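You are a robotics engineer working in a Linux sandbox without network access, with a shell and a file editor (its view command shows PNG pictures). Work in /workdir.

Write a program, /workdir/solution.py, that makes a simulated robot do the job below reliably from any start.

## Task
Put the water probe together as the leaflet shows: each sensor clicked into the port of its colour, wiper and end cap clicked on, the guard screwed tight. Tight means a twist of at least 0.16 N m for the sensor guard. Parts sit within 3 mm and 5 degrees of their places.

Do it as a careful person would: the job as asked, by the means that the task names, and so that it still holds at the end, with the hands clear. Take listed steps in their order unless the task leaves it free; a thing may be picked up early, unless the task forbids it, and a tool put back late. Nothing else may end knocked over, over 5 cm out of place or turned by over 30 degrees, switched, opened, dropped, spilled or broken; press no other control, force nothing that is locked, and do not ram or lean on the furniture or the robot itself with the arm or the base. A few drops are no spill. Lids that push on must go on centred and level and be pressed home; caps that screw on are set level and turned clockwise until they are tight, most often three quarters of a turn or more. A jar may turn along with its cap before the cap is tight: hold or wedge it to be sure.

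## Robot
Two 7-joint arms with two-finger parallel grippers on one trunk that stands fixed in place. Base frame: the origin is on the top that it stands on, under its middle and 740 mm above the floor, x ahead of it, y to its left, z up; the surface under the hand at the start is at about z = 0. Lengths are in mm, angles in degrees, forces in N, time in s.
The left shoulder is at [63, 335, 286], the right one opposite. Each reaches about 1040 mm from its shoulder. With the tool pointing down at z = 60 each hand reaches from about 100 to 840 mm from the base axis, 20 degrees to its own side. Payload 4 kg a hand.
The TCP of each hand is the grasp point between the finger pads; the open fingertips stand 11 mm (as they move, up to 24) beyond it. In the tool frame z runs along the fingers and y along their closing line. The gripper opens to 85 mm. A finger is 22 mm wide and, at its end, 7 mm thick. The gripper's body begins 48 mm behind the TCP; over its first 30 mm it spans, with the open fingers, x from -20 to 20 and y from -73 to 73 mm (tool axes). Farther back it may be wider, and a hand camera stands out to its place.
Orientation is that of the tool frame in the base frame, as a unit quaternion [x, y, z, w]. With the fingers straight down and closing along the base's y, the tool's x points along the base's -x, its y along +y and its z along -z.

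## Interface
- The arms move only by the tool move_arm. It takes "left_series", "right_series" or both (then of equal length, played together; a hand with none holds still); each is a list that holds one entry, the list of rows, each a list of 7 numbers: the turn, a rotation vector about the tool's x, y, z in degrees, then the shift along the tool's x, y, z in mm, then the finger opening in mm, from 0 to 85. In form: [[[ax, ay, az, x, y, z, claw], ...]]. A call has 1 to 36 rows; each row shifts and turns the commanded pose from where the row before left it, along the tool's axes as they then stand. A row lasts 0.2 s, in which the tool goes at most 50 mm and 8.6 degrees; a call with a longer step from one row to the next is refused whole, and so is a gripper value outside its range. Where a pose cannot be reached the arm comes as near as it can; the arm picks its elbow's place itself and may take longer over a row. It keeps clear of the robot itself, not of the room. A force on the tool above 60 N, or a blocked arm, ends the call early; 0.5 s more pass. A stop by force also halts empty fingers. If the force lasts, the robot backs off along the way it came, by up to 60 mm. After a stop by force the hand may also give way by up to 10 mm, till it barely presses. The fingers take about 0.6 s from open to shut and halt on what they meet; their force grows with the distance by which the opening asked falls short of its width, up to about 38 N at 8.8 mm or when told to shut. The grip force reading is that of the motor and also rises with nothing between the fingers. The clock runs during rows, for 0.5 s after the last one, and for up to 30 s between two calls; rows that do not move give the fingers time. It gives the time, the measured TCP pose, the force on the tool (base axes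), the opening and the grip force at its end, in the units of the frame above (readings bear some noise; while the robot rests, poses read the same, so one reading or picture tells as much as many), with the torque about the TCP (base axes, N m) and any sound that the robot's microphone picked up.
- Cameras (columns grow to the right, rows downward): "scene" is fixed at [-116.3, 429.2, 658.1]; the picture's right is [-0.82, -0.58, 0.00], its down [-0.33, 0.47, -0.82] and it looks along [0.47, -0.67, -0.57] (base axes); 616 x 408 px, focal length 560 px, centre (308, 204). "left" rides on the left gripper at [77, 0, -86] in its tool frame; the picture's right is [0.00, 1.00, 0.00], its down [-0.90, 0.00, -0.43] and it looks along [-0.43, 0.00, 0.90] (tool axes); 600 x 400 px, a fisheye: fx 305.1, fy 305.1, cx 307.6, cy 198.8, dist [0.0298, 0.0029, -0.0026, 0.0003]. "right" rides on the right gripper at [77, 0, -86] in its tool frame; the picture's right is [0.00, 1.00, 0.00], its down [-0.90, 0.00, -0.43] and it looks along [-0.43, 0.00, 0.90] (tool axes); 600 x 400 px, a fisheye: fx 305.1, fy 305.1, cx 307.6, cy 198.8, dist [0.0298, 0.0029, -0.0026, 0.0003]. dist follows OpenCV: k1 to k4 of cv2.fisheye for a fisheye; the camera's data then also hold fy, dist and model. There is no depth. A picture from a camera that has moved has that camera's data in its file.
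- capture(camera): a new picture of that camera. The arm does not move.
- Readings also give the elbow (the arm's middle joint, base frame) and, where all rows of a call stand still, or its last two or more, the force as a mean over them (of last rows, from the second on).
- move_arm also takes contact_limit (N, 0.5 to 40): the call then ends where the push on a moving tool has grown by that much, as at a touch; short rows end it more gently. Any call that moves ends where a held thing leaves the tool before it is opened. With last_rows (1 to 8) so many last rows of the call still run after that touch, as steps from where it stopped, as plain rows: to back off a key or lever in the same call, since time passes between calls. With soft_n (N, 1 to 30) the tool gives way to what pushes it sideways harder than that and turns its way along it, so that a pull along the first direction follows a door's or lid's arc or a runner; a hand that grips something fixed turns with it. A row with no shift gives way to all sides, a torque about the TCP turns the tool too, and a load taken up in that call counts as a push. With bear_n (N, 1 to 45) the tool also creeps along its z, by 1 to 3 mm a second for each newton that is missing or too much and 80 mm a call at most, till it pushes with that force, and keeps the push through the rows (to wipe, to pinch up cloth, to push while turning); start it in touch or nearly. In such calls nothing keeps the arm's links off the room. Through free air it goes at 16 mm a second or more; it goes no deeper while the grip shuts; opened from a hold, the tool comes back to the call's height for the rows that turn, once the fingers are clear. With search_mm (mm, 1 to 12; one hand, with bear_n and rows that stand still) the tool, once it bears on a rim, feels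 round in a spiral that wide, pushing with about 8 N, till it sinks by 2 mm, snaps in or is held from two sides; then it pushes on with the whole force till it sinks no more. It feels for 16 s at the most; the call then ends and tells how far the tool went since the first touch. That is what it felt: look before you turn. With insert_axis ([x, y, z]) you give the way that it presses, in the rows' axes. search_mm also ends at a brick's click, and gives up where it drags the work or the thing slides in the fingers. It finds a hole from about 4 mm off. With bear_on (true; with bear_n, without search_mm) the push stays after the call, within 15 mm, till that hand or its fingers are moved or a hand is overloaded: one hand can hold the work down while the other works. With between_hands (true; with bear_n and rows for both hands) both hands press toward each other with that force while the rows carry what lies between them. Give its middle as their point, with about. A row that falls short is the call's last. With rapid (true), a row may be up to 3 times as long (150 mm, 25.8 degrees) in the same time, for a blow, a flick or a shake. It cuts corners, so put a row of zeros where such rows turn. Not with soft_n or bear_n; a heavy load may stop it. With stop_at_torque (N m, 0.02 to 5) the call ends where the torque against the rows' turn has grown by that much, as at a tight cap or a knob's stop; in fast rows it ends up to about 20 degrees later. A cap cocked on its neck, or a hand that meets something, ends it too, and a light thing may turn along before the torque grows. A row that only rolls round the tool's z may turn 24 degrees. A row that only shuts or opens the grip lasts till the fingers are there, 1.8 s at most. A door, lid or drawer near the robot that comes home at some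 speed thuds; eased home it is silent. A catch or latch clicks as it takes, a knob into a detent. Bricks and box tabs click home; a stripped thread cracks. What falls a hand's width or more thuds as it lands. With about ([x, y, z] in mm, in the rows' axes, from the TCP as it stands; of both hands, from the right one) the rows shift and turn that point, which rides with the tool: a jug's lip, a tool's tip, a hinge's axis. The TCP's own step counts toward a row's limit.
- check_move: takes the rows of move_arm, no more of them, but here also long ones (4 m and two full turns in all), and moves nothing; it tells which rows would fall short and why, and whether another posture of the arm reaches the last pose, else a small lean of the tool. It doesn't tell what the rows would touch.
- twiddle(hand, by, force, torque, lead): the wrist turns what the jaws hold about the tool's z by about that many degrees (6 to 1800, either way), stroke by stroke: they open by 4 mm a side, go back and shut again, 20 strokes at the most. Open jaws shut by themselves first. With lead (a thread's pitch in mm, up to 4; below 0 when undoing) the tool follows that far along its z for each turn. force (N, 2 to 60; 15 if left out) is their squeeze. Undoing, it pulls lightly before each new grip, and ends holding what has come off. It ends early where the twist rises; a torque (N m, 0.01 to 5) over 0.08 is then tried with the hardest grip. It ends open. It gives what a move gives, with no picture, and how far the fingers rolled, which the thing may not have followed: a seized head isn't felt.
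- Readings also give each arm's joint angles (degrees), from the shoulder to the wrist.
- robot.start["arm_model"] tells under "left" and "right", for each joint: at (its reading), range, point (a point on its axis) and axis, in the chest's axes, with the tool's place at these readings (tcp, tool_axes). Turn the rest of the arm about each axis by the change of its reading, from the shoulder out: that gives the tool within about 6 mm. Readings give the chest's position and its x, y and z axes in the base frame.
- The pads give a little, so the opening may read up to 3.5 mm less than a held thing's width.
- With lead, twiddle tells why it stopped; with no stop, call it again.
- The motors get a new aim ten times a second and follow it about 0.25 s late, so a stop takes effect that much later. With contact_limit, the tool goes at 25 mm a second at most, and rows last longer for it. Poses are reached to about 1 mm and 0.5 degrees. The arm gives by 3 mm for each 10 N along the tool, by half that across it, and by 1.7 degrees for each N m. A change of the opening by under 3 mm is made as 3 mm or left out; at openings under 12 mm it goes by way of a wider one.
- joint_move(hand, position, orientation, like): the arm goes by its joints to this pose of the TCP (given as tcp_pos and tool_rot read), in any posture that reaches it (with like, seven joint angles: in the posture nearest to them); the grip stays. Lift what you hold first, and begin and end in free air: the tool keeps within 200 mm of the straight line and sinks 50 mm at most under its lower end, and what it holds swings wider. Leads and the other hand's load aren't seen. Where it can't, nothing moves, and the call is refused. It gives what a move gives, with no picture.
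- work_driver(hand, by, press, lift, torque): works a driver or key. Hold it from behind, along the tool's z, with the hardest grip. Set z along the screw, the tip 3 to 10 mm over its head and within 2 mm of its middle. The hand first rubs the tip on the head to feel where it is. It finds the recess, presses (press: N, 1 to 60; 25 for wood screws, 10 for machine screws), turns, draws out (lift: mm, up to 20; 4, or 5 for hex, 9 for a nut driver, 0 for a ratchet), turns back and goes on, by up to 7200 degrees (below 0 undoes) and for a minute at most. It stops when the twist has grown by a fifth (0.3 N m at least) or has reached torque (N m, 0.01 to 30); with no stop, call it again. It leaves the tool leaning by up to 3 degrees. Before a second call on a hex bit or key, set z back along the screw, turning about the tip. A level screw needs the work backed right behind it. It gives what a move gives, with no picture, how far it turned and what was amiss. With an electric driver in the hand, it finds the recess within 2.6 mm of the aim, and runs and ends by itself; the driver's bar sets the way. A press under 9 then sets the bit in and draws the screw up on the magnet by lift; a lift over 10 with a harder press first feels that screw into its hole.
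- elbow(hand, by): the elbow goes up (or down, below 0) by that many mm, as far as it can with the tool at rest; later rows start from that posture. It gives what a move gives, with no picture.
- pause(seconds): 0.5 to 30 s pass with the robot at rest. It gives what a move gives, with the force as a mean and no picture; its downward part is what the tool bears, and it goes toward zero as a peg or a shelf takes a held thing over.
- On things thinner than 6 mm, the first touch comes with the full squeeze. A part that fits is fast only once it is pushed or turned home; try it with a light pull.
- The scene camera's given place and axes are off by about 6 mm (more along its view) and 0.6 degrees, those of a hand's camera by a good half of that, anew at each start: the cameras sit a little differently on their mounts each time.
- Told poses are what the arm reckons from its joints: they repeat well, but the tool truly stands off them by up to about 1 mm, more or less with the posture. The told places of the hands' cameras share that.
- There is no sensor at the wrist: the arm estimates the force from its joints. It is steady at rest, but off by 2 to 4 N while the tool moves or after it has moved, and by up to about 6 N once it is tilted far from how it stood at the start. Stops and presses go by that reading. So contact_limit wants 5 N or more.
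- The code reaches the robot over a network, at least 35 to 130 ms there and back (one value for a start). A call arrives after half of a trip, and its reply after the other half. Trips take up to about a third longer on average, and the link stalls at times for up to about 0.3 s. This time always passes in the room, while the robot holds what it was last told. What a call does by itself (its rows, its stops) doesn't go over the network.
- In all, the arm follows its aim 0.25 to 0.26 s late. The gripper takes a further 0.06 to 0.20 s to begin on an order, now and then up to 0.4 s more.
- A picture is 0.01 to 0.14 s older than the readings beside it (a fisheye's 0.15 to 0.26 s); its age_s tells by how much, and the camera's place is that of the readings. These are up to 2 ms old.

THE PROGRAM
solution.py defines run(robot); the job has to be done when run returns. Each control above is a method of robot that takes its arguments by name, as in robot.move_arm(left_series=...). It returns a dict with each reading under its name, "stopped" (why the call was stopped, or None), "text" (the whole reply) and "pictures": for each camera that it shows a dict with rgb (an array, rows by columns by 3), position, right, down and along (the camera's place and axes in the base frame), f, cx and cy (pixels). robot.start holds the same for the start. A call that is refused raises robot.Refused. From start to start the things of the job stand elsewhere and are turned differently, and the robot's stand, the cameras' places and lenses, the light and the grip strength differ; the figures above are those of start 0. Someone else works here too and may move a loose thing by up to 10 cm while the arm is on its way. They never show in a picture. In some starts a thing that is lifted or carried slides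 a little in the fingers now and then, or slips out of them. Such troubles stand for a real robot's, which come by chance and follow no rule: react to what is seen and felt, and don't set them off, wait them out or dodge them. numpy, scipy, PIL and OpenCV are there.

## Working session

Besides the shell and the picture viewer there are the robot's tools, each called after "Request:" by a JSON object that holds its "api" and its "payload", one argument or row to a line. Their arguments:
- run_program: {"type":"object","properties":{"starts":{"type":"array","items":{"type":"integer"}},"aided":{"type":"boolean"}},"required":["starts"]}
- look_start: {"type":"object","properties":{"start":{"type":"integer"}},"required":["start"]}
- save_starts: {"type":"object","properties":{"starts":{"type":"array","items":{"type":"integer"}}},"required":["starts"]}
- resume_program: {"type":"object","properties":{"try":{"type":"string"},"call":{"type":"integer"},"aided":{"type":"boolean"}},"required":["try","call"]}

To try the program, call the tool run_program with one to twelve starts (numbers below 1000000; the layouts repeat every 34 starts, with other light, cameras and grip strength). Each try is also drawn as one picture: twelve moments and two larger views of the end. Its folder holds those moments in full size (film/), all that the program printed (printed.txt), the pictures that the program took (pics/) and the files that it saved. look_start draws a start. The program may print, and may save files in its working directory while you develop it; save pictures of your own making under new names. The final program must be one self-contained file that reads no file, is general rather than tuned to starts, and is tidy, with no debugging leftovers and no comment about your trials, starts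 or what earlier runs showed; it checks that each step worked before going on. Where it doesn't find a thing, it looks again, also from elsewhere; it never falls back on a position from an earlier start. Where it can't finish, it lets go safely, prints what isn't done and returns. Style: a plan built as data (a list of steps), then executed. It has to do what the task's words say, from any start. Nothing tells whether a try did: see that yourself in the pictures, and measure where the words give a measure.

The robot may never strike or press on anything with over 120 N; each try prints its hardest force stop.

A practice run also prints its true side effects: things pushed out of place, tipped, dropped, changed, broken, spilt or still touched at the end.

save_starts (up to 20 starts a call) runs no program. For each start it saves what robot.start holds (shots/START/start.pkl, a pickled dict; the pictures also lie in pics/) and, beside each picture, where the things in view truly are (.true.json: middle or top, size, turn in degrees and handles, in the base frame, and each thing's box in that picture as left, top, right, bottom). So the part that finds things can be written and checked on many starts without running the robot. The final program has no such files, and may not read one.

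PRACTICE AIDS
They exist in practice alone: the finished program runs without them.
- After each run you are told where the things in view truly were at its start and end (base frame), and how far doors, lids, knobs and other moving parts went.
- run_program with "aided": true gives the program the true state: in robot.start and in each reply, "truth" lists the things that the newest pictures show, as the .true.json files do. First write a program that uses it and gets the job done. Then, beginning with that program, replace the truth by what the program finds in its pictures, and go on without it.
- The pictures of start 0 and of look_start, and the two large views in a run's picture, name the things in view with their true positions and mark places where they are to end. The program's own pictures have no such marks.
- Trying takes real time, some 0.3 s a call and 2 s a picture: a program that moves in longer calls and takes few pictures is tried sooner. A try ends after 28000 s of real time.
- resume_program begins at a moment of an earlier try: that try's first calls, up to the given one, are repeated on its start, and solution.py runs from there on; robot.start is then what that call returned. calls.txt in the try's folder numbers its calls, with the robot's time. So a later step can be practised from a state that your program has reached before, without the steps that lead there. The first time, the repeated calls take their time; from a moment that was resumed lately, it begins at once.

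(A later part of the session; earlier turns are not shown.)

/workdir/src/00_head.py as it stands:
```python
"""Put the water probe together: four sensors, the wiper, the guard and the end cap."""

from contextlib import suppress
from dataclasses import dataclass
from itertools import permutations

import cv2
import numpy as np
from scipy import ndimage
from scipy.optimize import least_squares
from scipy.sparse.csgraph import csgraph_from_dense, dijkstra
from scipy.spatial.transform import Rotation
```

```bash
cd /workdir; cat src/70_grasp* src/75_bench*
```

```text
# ---------------------------------------------------------------- choosing a grip

STANDOFF = 55.0


def grip_frame(part, lean, inset, offset):
    """The tool in the part's frame. It leans by lean from the part's axis, and the part's hold
    lies inset from the fingertips and offset from the middle of the pads."""
    rot = turn(EY, lean) @ DOWN
    return frame(rot, part.hold * EZ - rot @ (offset, 0, fingertip(part.width) - inset))


def grip_cost(part, grip):
    """How poor a grip is, by the length and depth of the line on which the pads meet the part."""
    low, high = (70.5, 84) if part is WIPER else part.held_section[:2]
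    heights = np.arange(low + 0.25, high, 0.5)
    x, _, z = carry(inverse(grip), heights[:, None] * EZ).T
    inside = np.minimum(PAD_WIDTH / 2 - np.abs(x), fingertip(part.width) - z)
    inside = inside[(inside > 0) & (z > fingertip(part.width) - 36)]
    if len(inside) < 12 or inside.max() < 3.4:
        return np.inf
    return max(18 - len(inside) / 2, 0) * 1.5 + max(7 - inside.max(), 0) * 3


def upright(place):
    return place[2, 2] > 0.9


def rolled(place, degrees):
    return place @ frame(turn(EZ, degrees))


def way_in(tool):
    """Tool frames from the standoff to the grip."""
    return [shifted(tool, -distance * tool[:3, 2]) for distance in (STANDOFF, 30, 15, 6, 0)]


def way_down(part, tool):
    """Tool frames from above the probe to where the fingers let the part go."""
    rise = {GUARD: 98, CAP: 28}.get(part, 80)
    return [shifted(tool, share * rise * EZ) for share in (1, 0.6, 0.3, 0.1, 0.05 if part is GUARD else 0)]


def tightness(room, ways, balls, least):
    """For each way of the tool, a cost for passing things closely; infinite under the least gap."""
    ways = np.array(ways)
    fingers = balls[:, 3] < 6
    tips, rest = (room.gap_at(ways.reshape(-1, 4, 4), group).reshape(len(ways), -1).min(axis=1)
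                  for group in (balls[fingers], balls[~fingers]))
    cost = np.maximum(5 - tips, 0) * 3 + np.maximum(25 - rest, 0)
    return np.where((tips >= least) & (rest >= 5), cost, np.inf)


def cheapest(arm, room, ways, costs, near=None):
    """The cost, posture and index of the best of these ways for one arm."""
    best = (np.inf, None, None)
    for i in np.argsort(costs):
        if costs[i] >= best[0]:
            break
        cost, posture = arm.best_posture([ways[i][0], ways[i][-1]], room, near)
        if cost + costs[i] < best[0]:
            best = (cost + costs[i], posture, i)
    return best


def pick_ways(part, place, grip, room):
    rolls = np.arange(0, 360, 15.0) if upright(place) else np.add.outer((0, 180), (-24, -12, 0, 12, 24)).ravel()
    ways = [way_in(rolled(place, roll) @ grip) for roll in rolls]
    costs = tightness(room, ways, hand_balls(open_width(part)), 0.8)
    if not upright(place):
        costs += np.abs((rolls + 90) % 180 - 90) / 2
    return ways, np.where([way[0][2, 2] < -0.2 for way in ways], costs, np.inf)


def place_ways(part, goal, grip, room):
    ways = [way_down(part, rolled(goal, roll) @ grip) for roll in np.arange(0, 360, 15.0)]
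    return ways, tightness(room, ways, hand_balls(part.width + 5), 2.0)


def open_width(part):
    return min(part.width + (14 if part.width < 30 else 24), 85)


def choose_grip(arms, part, place, goal, room):
    """The cost, arm, standoff posture and way in of the best grip that also sets the part at goal."""
    best = (np.inf, None, None, None)
    leans = (0, 12, 24, 36, 48) if upright(place) else (30, 40, 50, 60, 70, 80, 90, 100)
    leans = [(lean_cost(part, place, side * lean), side * lean) for lean in leans for side in (1, -1)]
    for base, lean in sorted(set(leans)):
        grips = [grip_frame(part, lean, inset, offset) for inset in (4, 6, 10, 15) for offset in (0, -4, 4, -7, 7)]
        options = []
        for grip in sorted(grips, key=lambda grip: grip_cost(part, grip)):
            cost = base + grip_cost(part, grip)
            if cost >= min([best[0] - 15] + [option[0] for option in options]):
                break
            picks = pick_ways(part, place, grip, room)
            if np.isfinite(picks[1]).any():
                places = place_ways(part, goal, grip, room)
                typical = sum(np.sort(costs)[len(costs) // 12] for costs in (picks[1], places[1]))
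                options.append((cost + min(typical, picks[1].min() + places[1].min() + 20), cost, picks, places))
        for _, cost, picks, places in sorted(options, key=lambda option: option[0])[:2]:
            for arm in arms:
                pick_cost, posture, index = cheapest(arm, room, *picks)
                if cost + pick_cost < best[0]:
                    total = cost + pick_cost + cheapest(arm, room, *places, near=posture)[0]
                    if total < best[0]:
                        best = (total, arm, posture, picks[0][index])
    return best


def lean_cost(part, place, lean):
    """A grip is better the less it leans, and with the camera on the side of the part's foot."""
    if upright(place):
        return abs(lean) / 2 + (lean > 0) * lean / 2
    return abs(abs(lean) - 45) / 3 + (lean > 0) * 25


# ---------------------------------------------------------------- the bench

NEAR_SPOTS = [(-20, y) for y in (-310, -130, 130, 310)]
FAR_SPOTS = [(x, y) for y in (-480, -220, 0, 220, 480) for x in (-140, 40)]
SHOWN = 0.3         # the least support of an outline that is really there


class Bench:
    """What is known of the things on the table, and the looking that keeps it up to date."""

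    def __init__(self, robot):
        self.robot = robot
        state = dict(robot.start)
        self.arms = [Arm(robot, side, state) for side in ("left", "right")]
        self.arms[0].other, self.arms[1].other = self.arms[::-1]
        self.site = None        # the board's frame as first seen
        self.board = None
        self.probe = None       # the frame of the probe's top
        self.ports = {"centre": np.zeros(3)}
        self.places = {}        # the frames of the loose parts
        self.fitted = []        # the parts that are on the probe
        self.way_back = None    # the tool frame at which the held part was picked up

    def home(self, part):
        return self.probe @ frame(pos=self.ports[part.port] + part.seat * EZ)

    def assembly(self, without=None, bars=True):
        """The probe with what is on it."""
        solids = Solids()
        for low, high, radius, colour in ((-13, 0, 25.5, "steel"), (-62, -13, 29, "black")):
            solids.add_rod(*carry(self.probe, [low * EZ, high * EZ]), radius, colour)
        for colour, port in self.ports.items():
            if colour in HUES:
                solids.add_rod(*carry(self.probe, [port, port + 0.1 * EZ]), 7.5, colour)
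        return sum((part.solids(self.home(part), bars) for part in self.fitted if part is not without), solids)

    def fixtures(self):
        """The board with its rack, holder and nest."""
        solids = Solids()
        solids.add_box(self.board, (*-np.array(BOARD_HALF), 0), (*BOARD_HALF, BOARD_TOP))
        solids.add_box(self.board, (-86, 48, 0), (-64, 207, 22))
        solids.add_box(self.board, (-17, 183, 0), (7, 207, 22))
        solids.add_rod(self.probe[:3, 3] * (1, 1, 0), self.probe[:3, 3] * (1, 1, 0) + 21 * EZ, 36)
        return solids

    def bounds(self):
        """The table, and the limits of the work space: the leaflet and the wall behind it, and both sides."""
        solids, site = Solids(), frame(pos=self.site[:3, 3])
        solids.add_box(site, (-2000, -2000, -100), (2000, 2000, 0))
        solids.add_box(site @ frame(turn(EY, 15), (116, 0, 0)), (0, -420, 0), (200, 420, 302))
        solids.add_box(site, (275, -2000, 0), (600, 2000, 2000))
        solids.add_box(site, (-300, -1100, 0), (600, -680, 2000))
        solids.add_box(site, (-300, 630, 0), (600, 1500, 130))
        return solids

    def loose(self, without=None):
        return sum((part.solids(place) for part, place in self.places.items() if part is not without), Solids())

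    def room(self, without=None):
        return self.bounds() + self.fixtures() + self.assembly(without) + self.loose(without)

    def park(self, arm):
        """Bring an arm to its rest, raised and off to its own side."""
        side = np.sign(arm.kin.shoulder[1])
        spot = (200, side * np.clip(side * self.site[1, 3] + 540, 320, 600), 400)
        ways = [[frame(turn(EZ, yaw) @ DOWN, spot)] for yaw in range(0, 360, 30)]
        if np.linalg.norm(arm.tool[:3, 3] - spot) > 20:
            room = self.room()
            _, posture, _ = cheapest(arm, room, ways, tightness(room, ways, hand_balls(85), 20))
            arm.travel(posture, room)
            arm.rest = arm.posture

    def go(self, arm, posture, room):
        self.park(arm.other)
        arm.travel(posture, room)

    def look(self, arms, target, directions, distance, unlike=()):
        """A view of target along one of the directions, turned away from the views in unlike."""
        aim = turn(EZ, np.arange(0, 360, 30.0)) @ turn(EX, -8.0)
        cameras = np.array([axis_frame(target - distance * way, way) @ frame(rot) for way in directions for rot in aim])
        ways, room = (cameras @ inverse(CAMERA))[:, None], self.room()
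        costs = tightness(room, ways, hand_balls(85), 15) + 30
        for view in unlike:
            costs += (10 * cameras[:, :3, 0] @ view.camera[:3, 0] + 30 * (cameras[:, :3, 2] @ view.camera[:3, 2]) ** 4) / len(unlike)
        (cost, posture, _), arm = min(((cheapest(arm, room, ways, costs), arm) for arm in arms), key=lambda pair: pair[0][0])
        if cost == np.inf:
            raise Setback("there is no place to look from")
        if arm.opening < 85:
            arm.set_opening(85)
        self.go(arm, posture, room)
        return arm.capture()

    def sweep(self, spots, arms):
        """Views from above of the spots, given from the board's middle, that can be reached."""
        views = []
        for spot in sorted(spots, key=lambda spot: abs(spot[1] + self.site[1, 3] - arms[0].tool[1, 3])):
            with suppress(Setback):
                views.append(self.look(arms, self.site[:3, 3] + (*spot, 0), [-EZ, *cone(15, (0, 90, 270))], 310))
        return views

    def scene(self):
        return View(self.arms[0].call("capture", camera="scene")["pictures"]["scene"])

    def move_board(self, views, step, yaws):
        """Find the board again; the probe goes along with it. Tells whether it was seen."""
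        patch = Patch(self.site[:2, 3] - (290, 420), self.site[:2, 3] + (260, 420), BOARD_TOP / 2, step)
        yaw = np.degrees(np.arctan2(self.board[1, 0], self.board[0, 0]))
        board, score = find_board(views, trunk() + self.assembly(), patch, yaw + yaws)
        note("board", board[:3, 3], np.degrees(np.arctan2(board[1, 0], board[0, 0])), score)  # DEV
        if score > 0.5:
            self.board = board
        return score > 0.5

    def refit_probe(self, view, spread, held=Solids()):
        """Correct the probe's frame by a view. Tells whether the probe shows there."""
        shape = self.assembly(bars=False).moved(inverse(self.probe))
        probe, support = fit(shape, self.probe, (spread, spread, 0.4, 0, 0, spread), [view], self.fixtures() + self.loose() + held)
        note_fit("probe", None, self.probe, probe, support, self.assembly(bars=False), [view])  # DEV
        if support > SHOWN:
            self.probe = probe
        return support > SHOWN

    def check_probe(self, arm):
        """Look at the probe; if it has gone, find it again with the board."""
        def look():
            return self.look([arm], self.probe[:3, 3] + 10 * EZ, cone(28, range(0, 360, 60)), 230)

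        if self.refit_probe(look(), 2.5):
            return
        nest = inverse(self.board) @ self.probe
        self.move_board([self.scene(), *self.sweep(NEAR_SPOTS, self.arms)], 3.0, np.arange(-30, 31, 1.0))
        self.probe = self.board @ nest
        self.refit_probe(look(), 5)
        raise Setback("the probe was not where it had been")

    def refit(self, part, place, views, shift, tilt):
        """The frame and the support of a part that rests near place."""
        middle = frame(pos=part.length / 2 * EZ)
        blocks = self.fixtures() + self.assembly(part) + self.loose(part)
        pivot, support = fit(part.solids(inverse(middle), bars=False), place @ middle, (shift,) * 3 + (tilt, tilt, 0), views, blocks)
        note_fit("rest", part, place, pivot @ inverse(middle), support, part.solids(place, bars=False), views)  # DEV
        return pivot @ inverse(middle), support

    def spot(self, part, views):
        """Search the views for a part, and note or forget its place."""
        self.places.pop(part, None)
        eyes = np.array([view.camera[:2, 3] for view in views])
        low = np.maximum(eyes.min(axis=0) - 280, (-60, self.site[1, 3] - 620))
        high = np.minimum(eyes.max(axis=0) + 280, self.site[:2, 3] + (260, 620))
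        blocks = trunk() + self.arms[0].column() + self.arms[1].column() + self.assembly()
        blocks.boxes += self.bounds().boxes[1:]
        guesses = [] if part is CAP else lying_guesses(part, views, blocks, low, high)
        guesses = sorted(guesses, key=lambda guess: -guess[0])[:4] + [standing_guess(part, views, blocks, low, high)]
        fits = []
        for score, place in guesses:
            nearest = sorted(views, key=lambda view: np.linalg.norm(view.camera[:3, 3] - place[:3, 3]))[:4]
            if score > 0.25:
                fits.append(self.refit(part, place, nearest, 5, 1 if upright(place) else 6))
        place, support = max(fits, key=lambda result: result[1], default=(None, 0))
        if support > SHOWN - 0.05:
            self.places[part] = place

    def locate(self, part):
        """Find a part's frame from close by, searching ever wider if it is not where it was."""
        for spots in (None, None, NEAR_SPOTS, None, None, FAR_SPOTS, None, None):
            if spots:
                views = self.sweep(spots, self.arms)
            elif part in self.places:
                place, views = self.places[part], []
                for _ in range(2):
                    arms = [view.arm for view in views] or self.arms
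                    views.append(self.look(arms, carry(place, part.length / 2 * EZ), cone(24, range(0, 360, 60)), 200, views))
                place, support = self.refit(part, place, views, 4, 1.5 if upright(place) else 5)
                if support > SHOWN:
                    self.places[part] = ribs_down(place, views) if part is GUARD else place
                    return
            else:
                continue
            if views:
                self.spot(part, views)
        raise Setback(f"the {part.name} is nowhere to be seen")
```

```bash
cd /workdir; cat src/80_steps* src/90_run* dev/trace.py dev/lib.py
```

```text
# ---------------------------------------------------------------- the steps

HOPS = [(0, 0), (2, 0), (-2, 0), (0, 2), (0, -2), (4, 0), (-4, 0), (2, 2), (-2, -2), (2, -2), (-2, 2), (6, 0), (-6, 0)]
THREAD_START = 6.0      # how far the guard stands above its seat before it is turned
PITCH = 2.0
TIGHT = 0.3             # N m


def find_bench(bench):
    """Find the board in the pictures from where the cameras stand, or else from higher up."""
    patch = Patch((0, -760), (700, 760), BOARD_TOP / 2, 5.0)
    for _ in range(2):
        views = [bench.scene()] + [arm.capture() for arm in bench.arms]
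        board, score = find_board(views, trunk(), patch, np.arange(-45, 46, 3.0))
        note("board", board[:3, 3], score)  # DEV
        if score > 0.55:
            bench.site = bench.board = board
            bench.probe = board @ frame(pos=(-15, 0, PROBE_TOP))
            return
        for arm in bench.arms:
            arm.slide(frame(arm.tool[:3, :3], (300, arm.tool[1, 3], 430)))
    raise Setback("the board is not to be seen")


def read_ports(bench, arm):
    """Look at the ports from several sides: this gives their places and colours, and the camera's mount."""
    arm.mount, arm.calibrated = np.eye(4), False
    views, sightings = [], []
    for tilt, distance in ((10, 260), (35, 180), (35, 200), (10, 170), (35, 180), (25, 230), (25, 200)):
        views.append(bench.look([arm], bench.probe[:3, 3], cone(tilt, range(0, 360, 45)), distance, views))
        ports = find_ports(views[-1], bench.probe, 12 if sightings else 45)
        if ports:
            sightings.append((views[-1], ports[0]))
            mount, bench.probe, misfit = calibrate(sightings, bench.probe)
            note("calibration", len(sightings), mount[:3, 3], bench.probe[:3, 3], misfit, ports[1])  # DEV
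            if len(sightings) >= 5 and misfit < 1.2:
                arm.mount, arm.calibrated = mount, True
                order = min(permutations(sensor.port for sensor in SENSORS),
                            key=lambda order: np.abs(wrap(ports[1] - [HUES[colour][0] for colour in order])).sum())
                bench.ports.update(zip(order, port_points(np.eye(4))))
                return views
    raise Setback("the probe's ports are not to be seen")


def survey(bench):
    """Find the probe and all the parts."""
    find_bench(bench)
    views = []
    for arm in bench.arms:
        views += read_ports(bench, arm)
        views += bench.sweep([spot for spot in NEAR_SPOTS if spot[1] * arm.kin.shoulder[1] > 0], [arm])
    bench.move_board(views, 2.0, np.arange(-4, 4.1, 0.5))
    bench.site = bench.board
    for part in PARTS[::-1]:
        bench.spot(part, views)


def grasp(arm, part, place):
    """Shut the fingers on a part. Returns its frame in the tool's, as the fingers centre it."""
    held = inverse(arm.tool) @ place
    arm.set_opening(0)
    if not arm.holds(part):
        raise Setback(f"the fingers missed the {part.name}")
    rot = swing(held[:3, 2], held[:3, 2] * (1, 0, 1)) @ held[:3, :3]
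    return frame(rot, carry(held, part.hold * EZ) * (1, 0, 1) - part.hold * rot[:, 2])


def pick_up(bench, part):
    """Find a part, grip it and lift it. Returns the arm and the part's frame in the tool's."""
    bench.locate(part)
    place = bench.places[part]
    cost, arm, _, way = choose_grip(bench.arms, part, place, bench.home(part), bench.room(part))
    if cost == np.inf:
        raise Setback(f"there is no way to grip the {part.name}")
    grip = inverse(place) @ way[-1]
    note("grip", arm.side, cost, "lean", angle_between(-grip[:3, 2], EZ), grip[2, 0], carry(inverse(grip), part.hold * EZ))  # DEV
    bench.check_probe(arm)
    arm.set_opening(open_width(part))
    bench.go(arm, arm.best_posture([way[0], way[-1]], bench.room(part))[1], bench.room())
    for distance, shift in ((22, 2.0), (0, 1.0)):
        place, support = bench.refit(part, place, [arm.capture()], shift, 0.5 if upright(place) else 1.0)
        if support < SHOWN:
            raise Setback(f"the {part.name} is no longer where it was")
        goal = shifted(place @ grip, -distance * (place @ grip)[:3, 2])
        for _ in range(2):
            if not arm.feel(goal, 5):
                break
        if np.linalg.norm((goal - arm.tool)[:3, 3]) > 3:
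            raise Setback(f"something is in the way to the {part.name}")
    held = grasp(arm, part, place)
    bench.way_back = arm.tool
    del bench.places[part]
    arm.load = part.balls(held)
    arm.rise(45)
    return arm, held


def measure_held(arm, part, held, view, blocks):
    """The part's frame in the tool's, after any slide in the fingers."""
    if not arm.holds(part):
        raise Setback(f"the {part.name} slipped out of the fingers")
    pivot = arm.tool @ frame(pos=carry(held, part.hold * EZ))
    local = inverse(pivot) @ arm.tool @ held
    fits = [fit(part.solids(local, bars=False), pivot, spread, [view], blocks)
            for spread in ((0.7, 0.5, 0.7, 0.7, 0.8, 0.7), (5, 0.7, 5, 1.5, 7, 1.5))]
    for p, support in fits:  # DEV
        note_fit("held", part, arm.tool @ held, p @ local, support, part.solids(arm.tool @ held, bars=False), [view])  # DEV
    pivot, support = fits[int(fits[1][1] > fits[0][1] + 0.03)]
    return inverse(arm.tool) @ pivot @ local if support > SHOWN - 0.1 else held


def set_upright(arm, held, foot):
    """The tool frame, turned the least, that stands the held part upright with its foot at a point."""
    rot = swing((arm.tool @ held)[:3, 2], EZ) @ arm.tool[:3, :3]
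    return frame(rot, foot - rot @ held[:3, 3])


def above_seat(bench, arm, part, held):
    return (arm.tool @ held)[2, 3] - bench.home(part)[2, 3]


def look_and_aim(bench, arm, part, held):
    """Measure the held part and, where it shows, the probe in one picture."""
    view = arm.capture()
    held = measure_held(arm, part, held, view, bench.assembly(part))
    if part is not GUARD:
        bench.refit_probe(view, 1.0, part.solids(arm.tool @ held))
    return held


def hover(bench, arm, part, held):
    """Carry the held part to above its place."""
    for _ in range(4):
        arm.load, room = part.balls(held), bench.room()
        ways, costs = place_ways(part, bench.home(part), inverse(held), room)
        cost, posture, _ = cheapest(arm, room, ways, costs)
        if cost == np.inf:
            break
        bench.go(arm, posture, room)
        before, held = held, look_and_aim(bench, arm, part, held)
        if np.linalg.norm((held - before)[:3, 3]) < 5 and angle_between(held[:3, 2], before[:3, 2]) < 6:
            return held
    raise Setback(f"the {part.name} is not held in a way to put it on")


def feel_round(arm):
    """Press down and feel round for the opening."""
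    arm.play(arm.still(4), bear_n=8, search_mm=4, insert_axis=(arm.tool[:3, :3].T @ -EZ).tolist())


def lower(bench, arm, part, held):
    """Lower the held part into its place; where it stands up on a rim, try a little to the side."""
    rim, entered = {GUARD: (75, 25), CAP: (7, 3.5)}.get(part, (12, 6))
    arm.feel(set_upright(arm, held, carry(bench.home(part), (rim + 12) * EZ)), 5)
    for hop in HOPS:
        held = look_and_aim(bench, arm, part, held)
        across = unit(arm.tool[:3, 1] * (1, 1, 0))
        foot = bench.home(part)[:3, 3] + hop[0] * np.cross(across, EZ) + hop[1] * across
        arm.settle(set_upright(arm, held, foot + (rim + 4) * EZ))
        for _ in range(3):
            before = above_seat(bench, arm, part, held)
            touched = arm.feel(set_upright(arm, held, foot + (4 if part is GUARD else -1.5) * EZ), 2.5)
            if not touched or above_seat(bench, arm, part, held) < entered or before - above_seat(bench, arm, part, held) < 1.5:
                break
        note("lowered", hop, touched, above_seat(bench, arm, part, held), "foot off", (arm.tool @ held)[:2, 3] - foot[:2], true_of(arm, part))  # DEV
        if part is CAP and above_seat(bench, arm, part, held) > entered:
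            feel_round(arm)
        if not arm.holds(part):
            raise Setback(f"the {part.name} slipped out of the fingers")
        if above_seat(bench, arm, part, held) < entered:
            return
        arm.rise(max(rim + 7 - above_seat(bench, arm, part, held), 7))
    raise Setback(f"the {part.name} does not go in")


def let_go(arm, part):
    arm.set_opening(part.width + (5 if part in SENSORS else 9 if part is WIPER else 24))
    arm.load = np.zeros((0, 4))
    arm.rise(45)


def put_on(bench, part):
    """Bring a part to its place on the probe and let it stand there."""
    arm, held = pick_up(bench, part)
    lower(bench, arm, part, hover(bench, arm, part, held))
    bench.fitted.append(part)
    let_go(arm, part)


def come_above(bench, point, opening, yaws, height, without=None):
    """Bring a hand, pointing down, to some height above point. Returns its arm and its frame at point."""
    ways = [[frame(turn(EZ, yaw) @ DOWN, point + rise * EZ) for rise in (height, 0)] for yaw in yaws]
    room = bench.room(without)
    costs = tightness(room, ways, hand_balls(opening), 1.0)
    (cost, posture, index), arm = min(((cheapest(arm, room, ways, costs), arm) for arm in bench.arms), key=lambda pair: pair[0][0])
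    if cost == np.inf:
        raise Setback("no hand can come above the probe")
    arm.set_opening(opening)
    bench.go(arm, posture, bench.room())
    return arm, ways[index][1]


def click_home(bench, part):
    """Put a part on, and press it down with shut fingertips, ever harder, until it clicks."""
    if part not in bench.fitted:
        put_on(bench, part)
    top = carry(bench.home(part), (part.length + fingertip(0)) * EZ)
    arm, seated = come_above(bench, top, 0, range(0, 360, 15), 30, part)
    arm.feel(shifted(seated, 8 * EZ), 5)
    clicks, touched = arm.clicks, arm.feel(shifted(seated, -4 * EZ), 2)
    note("touched", touched, arm.tool[2, 3] - top[2])  # DEV
    for force in (16, 24, 31, 38, 45):
        if touched and arm.clicks == clicks:
            arm.play(arm.still(8), bear_n=force)
    height = arm.tool[2, 3] - top[2]
    note("pressed", arm.clicks - clicks, height, true_of(arm, part))  # DEV
    arm.rise(50)
    if not touched or abs(height) > 4:
        bench.fitted.remove(part)
        raise Setback(f"the {part.name} is not in its place")
    if arm.clicks == clicks:
        raise Setback(f"the {part.name} did not click")


def find_guard(bench):
    """The frame of the guard where it stands round the sensors."""
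    place, views = shifted(bench.home(GUARD), THREAD_START * EZ), []
    for _ in range(2):
        arms = [view.arm for view in views] or bench.arms
        views.append(bench.look(arms, carry(place, 60 * EZ), cone(30, range(0, 360, 60)), 220, views))
    place, support = bench.refit(GUARD, place, views, 5, 5)
    if support < SHOWN:
        bench.fitted.remove(GUARD)
        raise Setback("the guard is not on the probe")
    return place


def screw_on(bench, part):
    """Put the guard on, set it level on its thread from above, and turn it until it is tight."""
    if part not in bench.fitted:
        put_on(bench, part)
    place = find_guard(bench)
    ring, axis = carry(place, part.hold * EZ), bench.probe[:2, 3]
    lean = ring[:2] - axis
    yaws = range(0, 360, 30) if np.linalg.norm(lean) < 2 else np.degrees(np.arctan2(*lean[::-1])) + np.array([90, 270])
    point = np.array([*(axis + lean * max(1 - 8 / max(np.linalg.norm(lean), 1), 0)), ring[2] + 10])
    arm, goal = come_above(bench, point, 85, yaws, 45, part)
    if arm.feel(goal, 5) and arm.feel(goal, 5):
        raise Setback("the fingers do not go round the guard")
    held = grasp(arm, part, place)
    if place[2, 3] - bench.home(part)[2, 3] > THREAD_START + 1.2 or angle_between(place[:3, 2], EZ) > 2.5:
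        arm.rise(9, 3)
        held = measure_held(arm, part, inverse(arm.tool) @ frame(pos=arm.tool[:3, 3] - (part.hold + 10) * EZ), arm.capture(), Solids())
        arm.settle(set_upright(arm, held, bench.probe[:3, 3] + 4 * EZ))
        arm.feel(set_upright(arm, held, carry(bench.home(part), (THREAD_START - 2) * EZ)), 2)
        note("neck", above_seat(bench, arm, part, held), true_of(arm, part))  # DEV
        if above_seat(bench, arm, part, held) > THREAD_START + 1.5:
            feel_round(arm)
            note("neck searched", above_seat(bench, arm, part, held), true_of(arm, part))  # DEV
    arm.play([[0, 0, 8, 0, 0, 0, 0]] * 10, bear_n=6, stop_at_torque=TIGHT)
    tight = 0
    for _ in range(7):
        reply = arm.call("twiddle", hand=arm.side, by=360, force=30, torque=TIGHT, lead=PITCH)
        note("twiddled", reply["stopped"], reply["fingers rolled"], true_of(arm, part))  # DEV
        tight = tight + 1 if "torque" in (reply["stopped"] or "") and (not tight or reply["fingers rolled"] < 20) else 0
        if tight == 2:
            break
    let_go(arm, part)
    height = find_guard(bench)[2, 3] - bench.home(part)[2, 3]
    if tight < 2 or height > 2.5:
        raise Setback("the guard is not screwed home")


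def back_off(bench):
    """Set down what is held, and raise the hands."""
    for arm in bench.arms:
        if len(arm.load) and arm.read("gripper_width") > 4:
            with suppress(Setback):
                arm.rise(60)
                way = [shifted(bench.way_back, rise * EZ) for rise in (50, 0)]
                bench.go(arm, arm.best_posture(way, bench.room())[1], bench.room())
                arm.feel(way[1], 4)
        if arm.tool[2, 3] < 250:
            arm.set_opening(min(arm.read("gripper_width") + 12, 85))
            arm.rise(50)
        arm.load = np.zeros((0, 4))


def clear_hands(bench):
    for arm in bench.arms:
        bench.park(arm)


# ---------------------------------------------------------------- the plan

ATTEMPTS = 5
PLAN = [
    ("find the probe and its parts", survey, ()),
    ("click in the red sensor", click_home, (RED,)),
    ("click in the blue sensor", click_home, (BLUE,)),
    ("click in the green sensor", click_home, (GREEN,)),
    ("click in the yellow sensor", click_home, (YELLOW,)),
    ("click in the wiper", click_home, (WIPER,)),
    ("screw the guard tight", screw_on, (GUARD,)),
    ("click on the end cap", click_home, (CAP,)),
    ("take the hands clear", clear_hands, ()),
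]


def carry_out(bench, name, action, arguments):
    """Try one step until it has worked. Tells whether it did."""
    for _ in range(ATTEMPTS):
        try:
            note("STEP", name)  # DEV
            action(bench, *arguments)
            print(f"Done: {name}.")
            return True
        except Setback as setback:
            print(f"Setback, trying to {name}: {setback}.")
            note("SETBACK", setback)  # DEV
            with suppress(Setback):
                back_off(bench)
    return False


def run(robot):
    bench = Bench(robot)
    for index, step in enumerate(PLAN):
        if not carry_out(bench, *step):
            print("Not done: " + "; ".join(name for name, _, _ in PLAN[index:]) + ".")
            return
    print("The probe is put together.")
import time, pickle, os
from PIL import Image
np.set_printoptions(precision=1, suppress=True, linewidth=200)
KNOWN = ('taken','mean','time_s','chest','stopped','text','pictures','truth','tcp_pos','tool_rot','_force','wrist_torque','gripper_width','joint angles','elbow','joints allow','arm_model')
NCALL = [0]
def trace(arm, control, arguments, reply):
    NCALL[0] += 1
    if control in ('capture','check_move'): return
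    extra = {k: v for k, v in reply.items() if not any(n in k for n in KNOWN)}
    opts = {k: v for k, v in arguments.items() if k not in ('hand','position','orientation','like','left_series','right_series')}
    dq = '' if 'like' not in arguments else 'dq %.0f' % np.abs(arm.posture - arguments['like']).max()
    log(f"  #{NCALL[0]} {reply['time_s']:.0f}s {arm.side[0]} {control[:5]} {opts or ''} p{arm.read('tcp_pos')} z{np.round(arm.tool[:3,2],2).tolist()} F{arm.read('force')} w{arm.read('gripper_width')} g{arm.read('grip_force')} q{arm.posture.round().astype(int)} {dq} {reply['stopped'] or ''} {extra or ''}")
def tr(r, *names):
    return [(t['name'][:8], t['centre'], t['yaw'], t['tilt']) for t in r.get('truth', []) if any(n in t['name'] for n in names)]

def log(*a):
    with open('log.txt', 'a') as f: print(*a, file=f)

NVIEW=[0]; LAST={'truth':{}}
def note(*a):
    log('>>',*[round(float(x),2) if isinstance(x,(float,np.floating)) else x for x in a],f'[cpu {time.process_time():.0f}]')
def trace_view(view):
    NVIEW[0]+=1; view.number=NVIEW[0]; arm=view.arm
    p=dict(view.picture); p['rgb']=cv2.imencode('.png',p['rgb'])[1]
    pickle.dump((p,arm.state.get('truth'),{k:v for k,v in arm.state.items() if k not in ('pictures','truth','arm_model','text')},arm.side,arm.mount if arm.calibrated else None),open(f'v{NVIEW[0]:03d}.pkl','wb'))
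    for t in arm.state.get('truth') or []: LAST['truth'][t['name']]=t
    log(f'  view {NVIEW[0]} (call {NCALL[0]})')
def true_of(arm,part):
    T=[t for t in arm.state.get('truth') or [] if (part.name if part else 'probe body') in t['name']]
    return f"TRUE {T[0]['centre']} tilt {T[0]['tilt']} yaw {T[0]['yaw']}" if T else ''
NFIT=[0]
def note_fit(kind,part,before,after,support,shape,views):
    c=carry(after,part.length/2*EZ) if part else after[:3,3]; a=after[:3,2]
    T=LAST['truth'].get([n for n in LAST['truth'] if (part.name if part else 'probe body') in n][0]) if any((part.name if part else 'probe body') in n for n in LAST['truth']) else None
    err=f"err {c-T['centre']-(0,0,0 if part else 37.5)} T{T['tilt']}/{T['yaw']:.0f}" if T else ''
    NFIT[0]+=1
    with open('fits.pkl','ab') as f: pickle.dump((NFIT[0],kind,part.name if part else None,before,after,support,[getattr(v,'number',0) for v in views],(shape.cylinders,shape.colours)),f)
    log(f">> fit{NFIT[0]} {kind} {part.name if part else ''} s={support:.2f} c{c} tilt {np.degrees(np.arccos(np.clip(a[2],-1,1))):.1f} head {np.degrees(np.arctan2(*((a[1],a[0]) if part else (after[1,0],after[0,0])))):.1f} foot moved {after[:3,3]-before[:3,3]} {err} v{[getattr(v,'number',0) for v in views]}")
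import sys,pickle,json,glob
for f in ['src/00_head.py','dev/trace.py']+sorted(glob.glob('/workdir/src/[1-9]*.py')):
    f=f if f.startswith('/') else '/workdir/'+f
    exec(compile(open(f).read(),f,'exec'))
class FakeArm:
    def __init__(s): s.mount=np.eye(4); s.calibrated=False
def grid_img(view,o,ex,ey,xr,yr,res,grid=10,gamma=1):
    xs=np.arange(xr[0],xr[1],res);ys=np.arange(yr[0],yr[1],res)
    X=np.array(o)+xs[None,:,None]*np.array(ex)+ys[:,None,None]*np.array(ey)
    uv=view.project(X).astype(np.float32)
    im=cv2.remap(view.picture['rgb'],uv[...,0],uv[...,1],cv2.INTER_CUBIC)
    im=(255*(im/255.)**gamma).astype(np.uint8)
    if grid:
        for g in range(int(np.ceil(xr[0]/grid))*grid,int(xr[1]),grid):
            c=int(round((g-xr[0])/res)); im[::4,c]=(0,255,255) if g else (255,0,0); cv2.putText(im,str(g),(c+1,10),0,.33,(255,0,255))
        for g in range(int(np.ceil(yr[0]/grid))*grid,int(yr[1]),grid):
            c=int(round((g-yr[0])/res)); im[c,::4]=(0,255,255) if g else (255,0,0); cv2.putText(im,str(g),(1,c-1),0,.33,(255,0,255))
    return im
def save(f,ims,cols=None):
    cols=cols or len(ims); h=max(i.shape[0] for i in ims)
    rows=[np.hstack([np.pad(i,((0,max(j.shape[0] for j in ims[k:k+cols])-i.shape[0]),(0,3),(0,0))) for i in ims[k:k+cols]]) for k in range(0,len(ims),cols)]
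    w=max(r.shape[1] for r in rows)
    cv2.imwrite(f,np.vstack([np.pad(r,((0,3),(0,w-r.shape[1]),(0,0))) for r in rows])[...,::-1].astype(np.uint8))
class FakeArm:
    def __init__(s,w=85,mount=None): s.mount=np.eye(4) if mount is None else mount; s.calibrated=mount is not None; s.w=w
    def read(s,n): return s.w
def start_of(i): return pickle.load(open(f'/workdir/shots/{i}/start.pkl','rb'))
def truth_start(i):
    T={}
    for c in ('left','right','scene'):
        for t in json.load(open(f'/workdir/shots/{i}/pics/000_{c}.true.json'))['things']: T[t['name']]=t
    return T
def overlay(v,shape,blocks=None,crop=True,scale=3,size=150):
    im=np.clip(v.rgb**.7*190,0,255).astype(np.uint8)
    im=cv2.resize(im,None,fx=scale,fy=scale,interpolation=cv2.INTER_CUBIC)
    P,px,n,c=outline(v,shape,blocks or Solids())
    for p in px: cv2.circle(im,tuple(np.rint((p+.5)*scale-.5).astype(int).tolist()),1,(255,0,255),-1)
    if crop and len(px):
        m=(px.min(0)+px.max(0))/2*scale; h=max(np.ptp(px,axis=0).max()*scale/2+25,100)
        M=np.array([[size/h,0,size-m[0]*size/h],[0,size/h,size-m[1]*size/h]])
        im=cv2.warpAffine(im,M,(2*size,2*size),flags=cv2.INTER_AREA)
    return im
def loadv(f,mount=None):
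    p,t,s=pickle.load(open(f+'.pkl','rb')); return View(p,FakeArm(s['left_gripper_width'],mount)),t,s
def tool_of(s,side='left'): return frame(Rotation.from_quat(s[side+'_tool_rot']).as_matrix(),s[side+'_tcp_pos'])
def desc(part,pl):
    a=pl[:3,2]; return f"c{carry(pl,part.length/2*EZ)} foot{pl[:3,3]} tilt{np.degrees(np.arccos(a[2])):.1f} head{np.degrees(np.arctan2(a[1],a[0])):.1f}"
```

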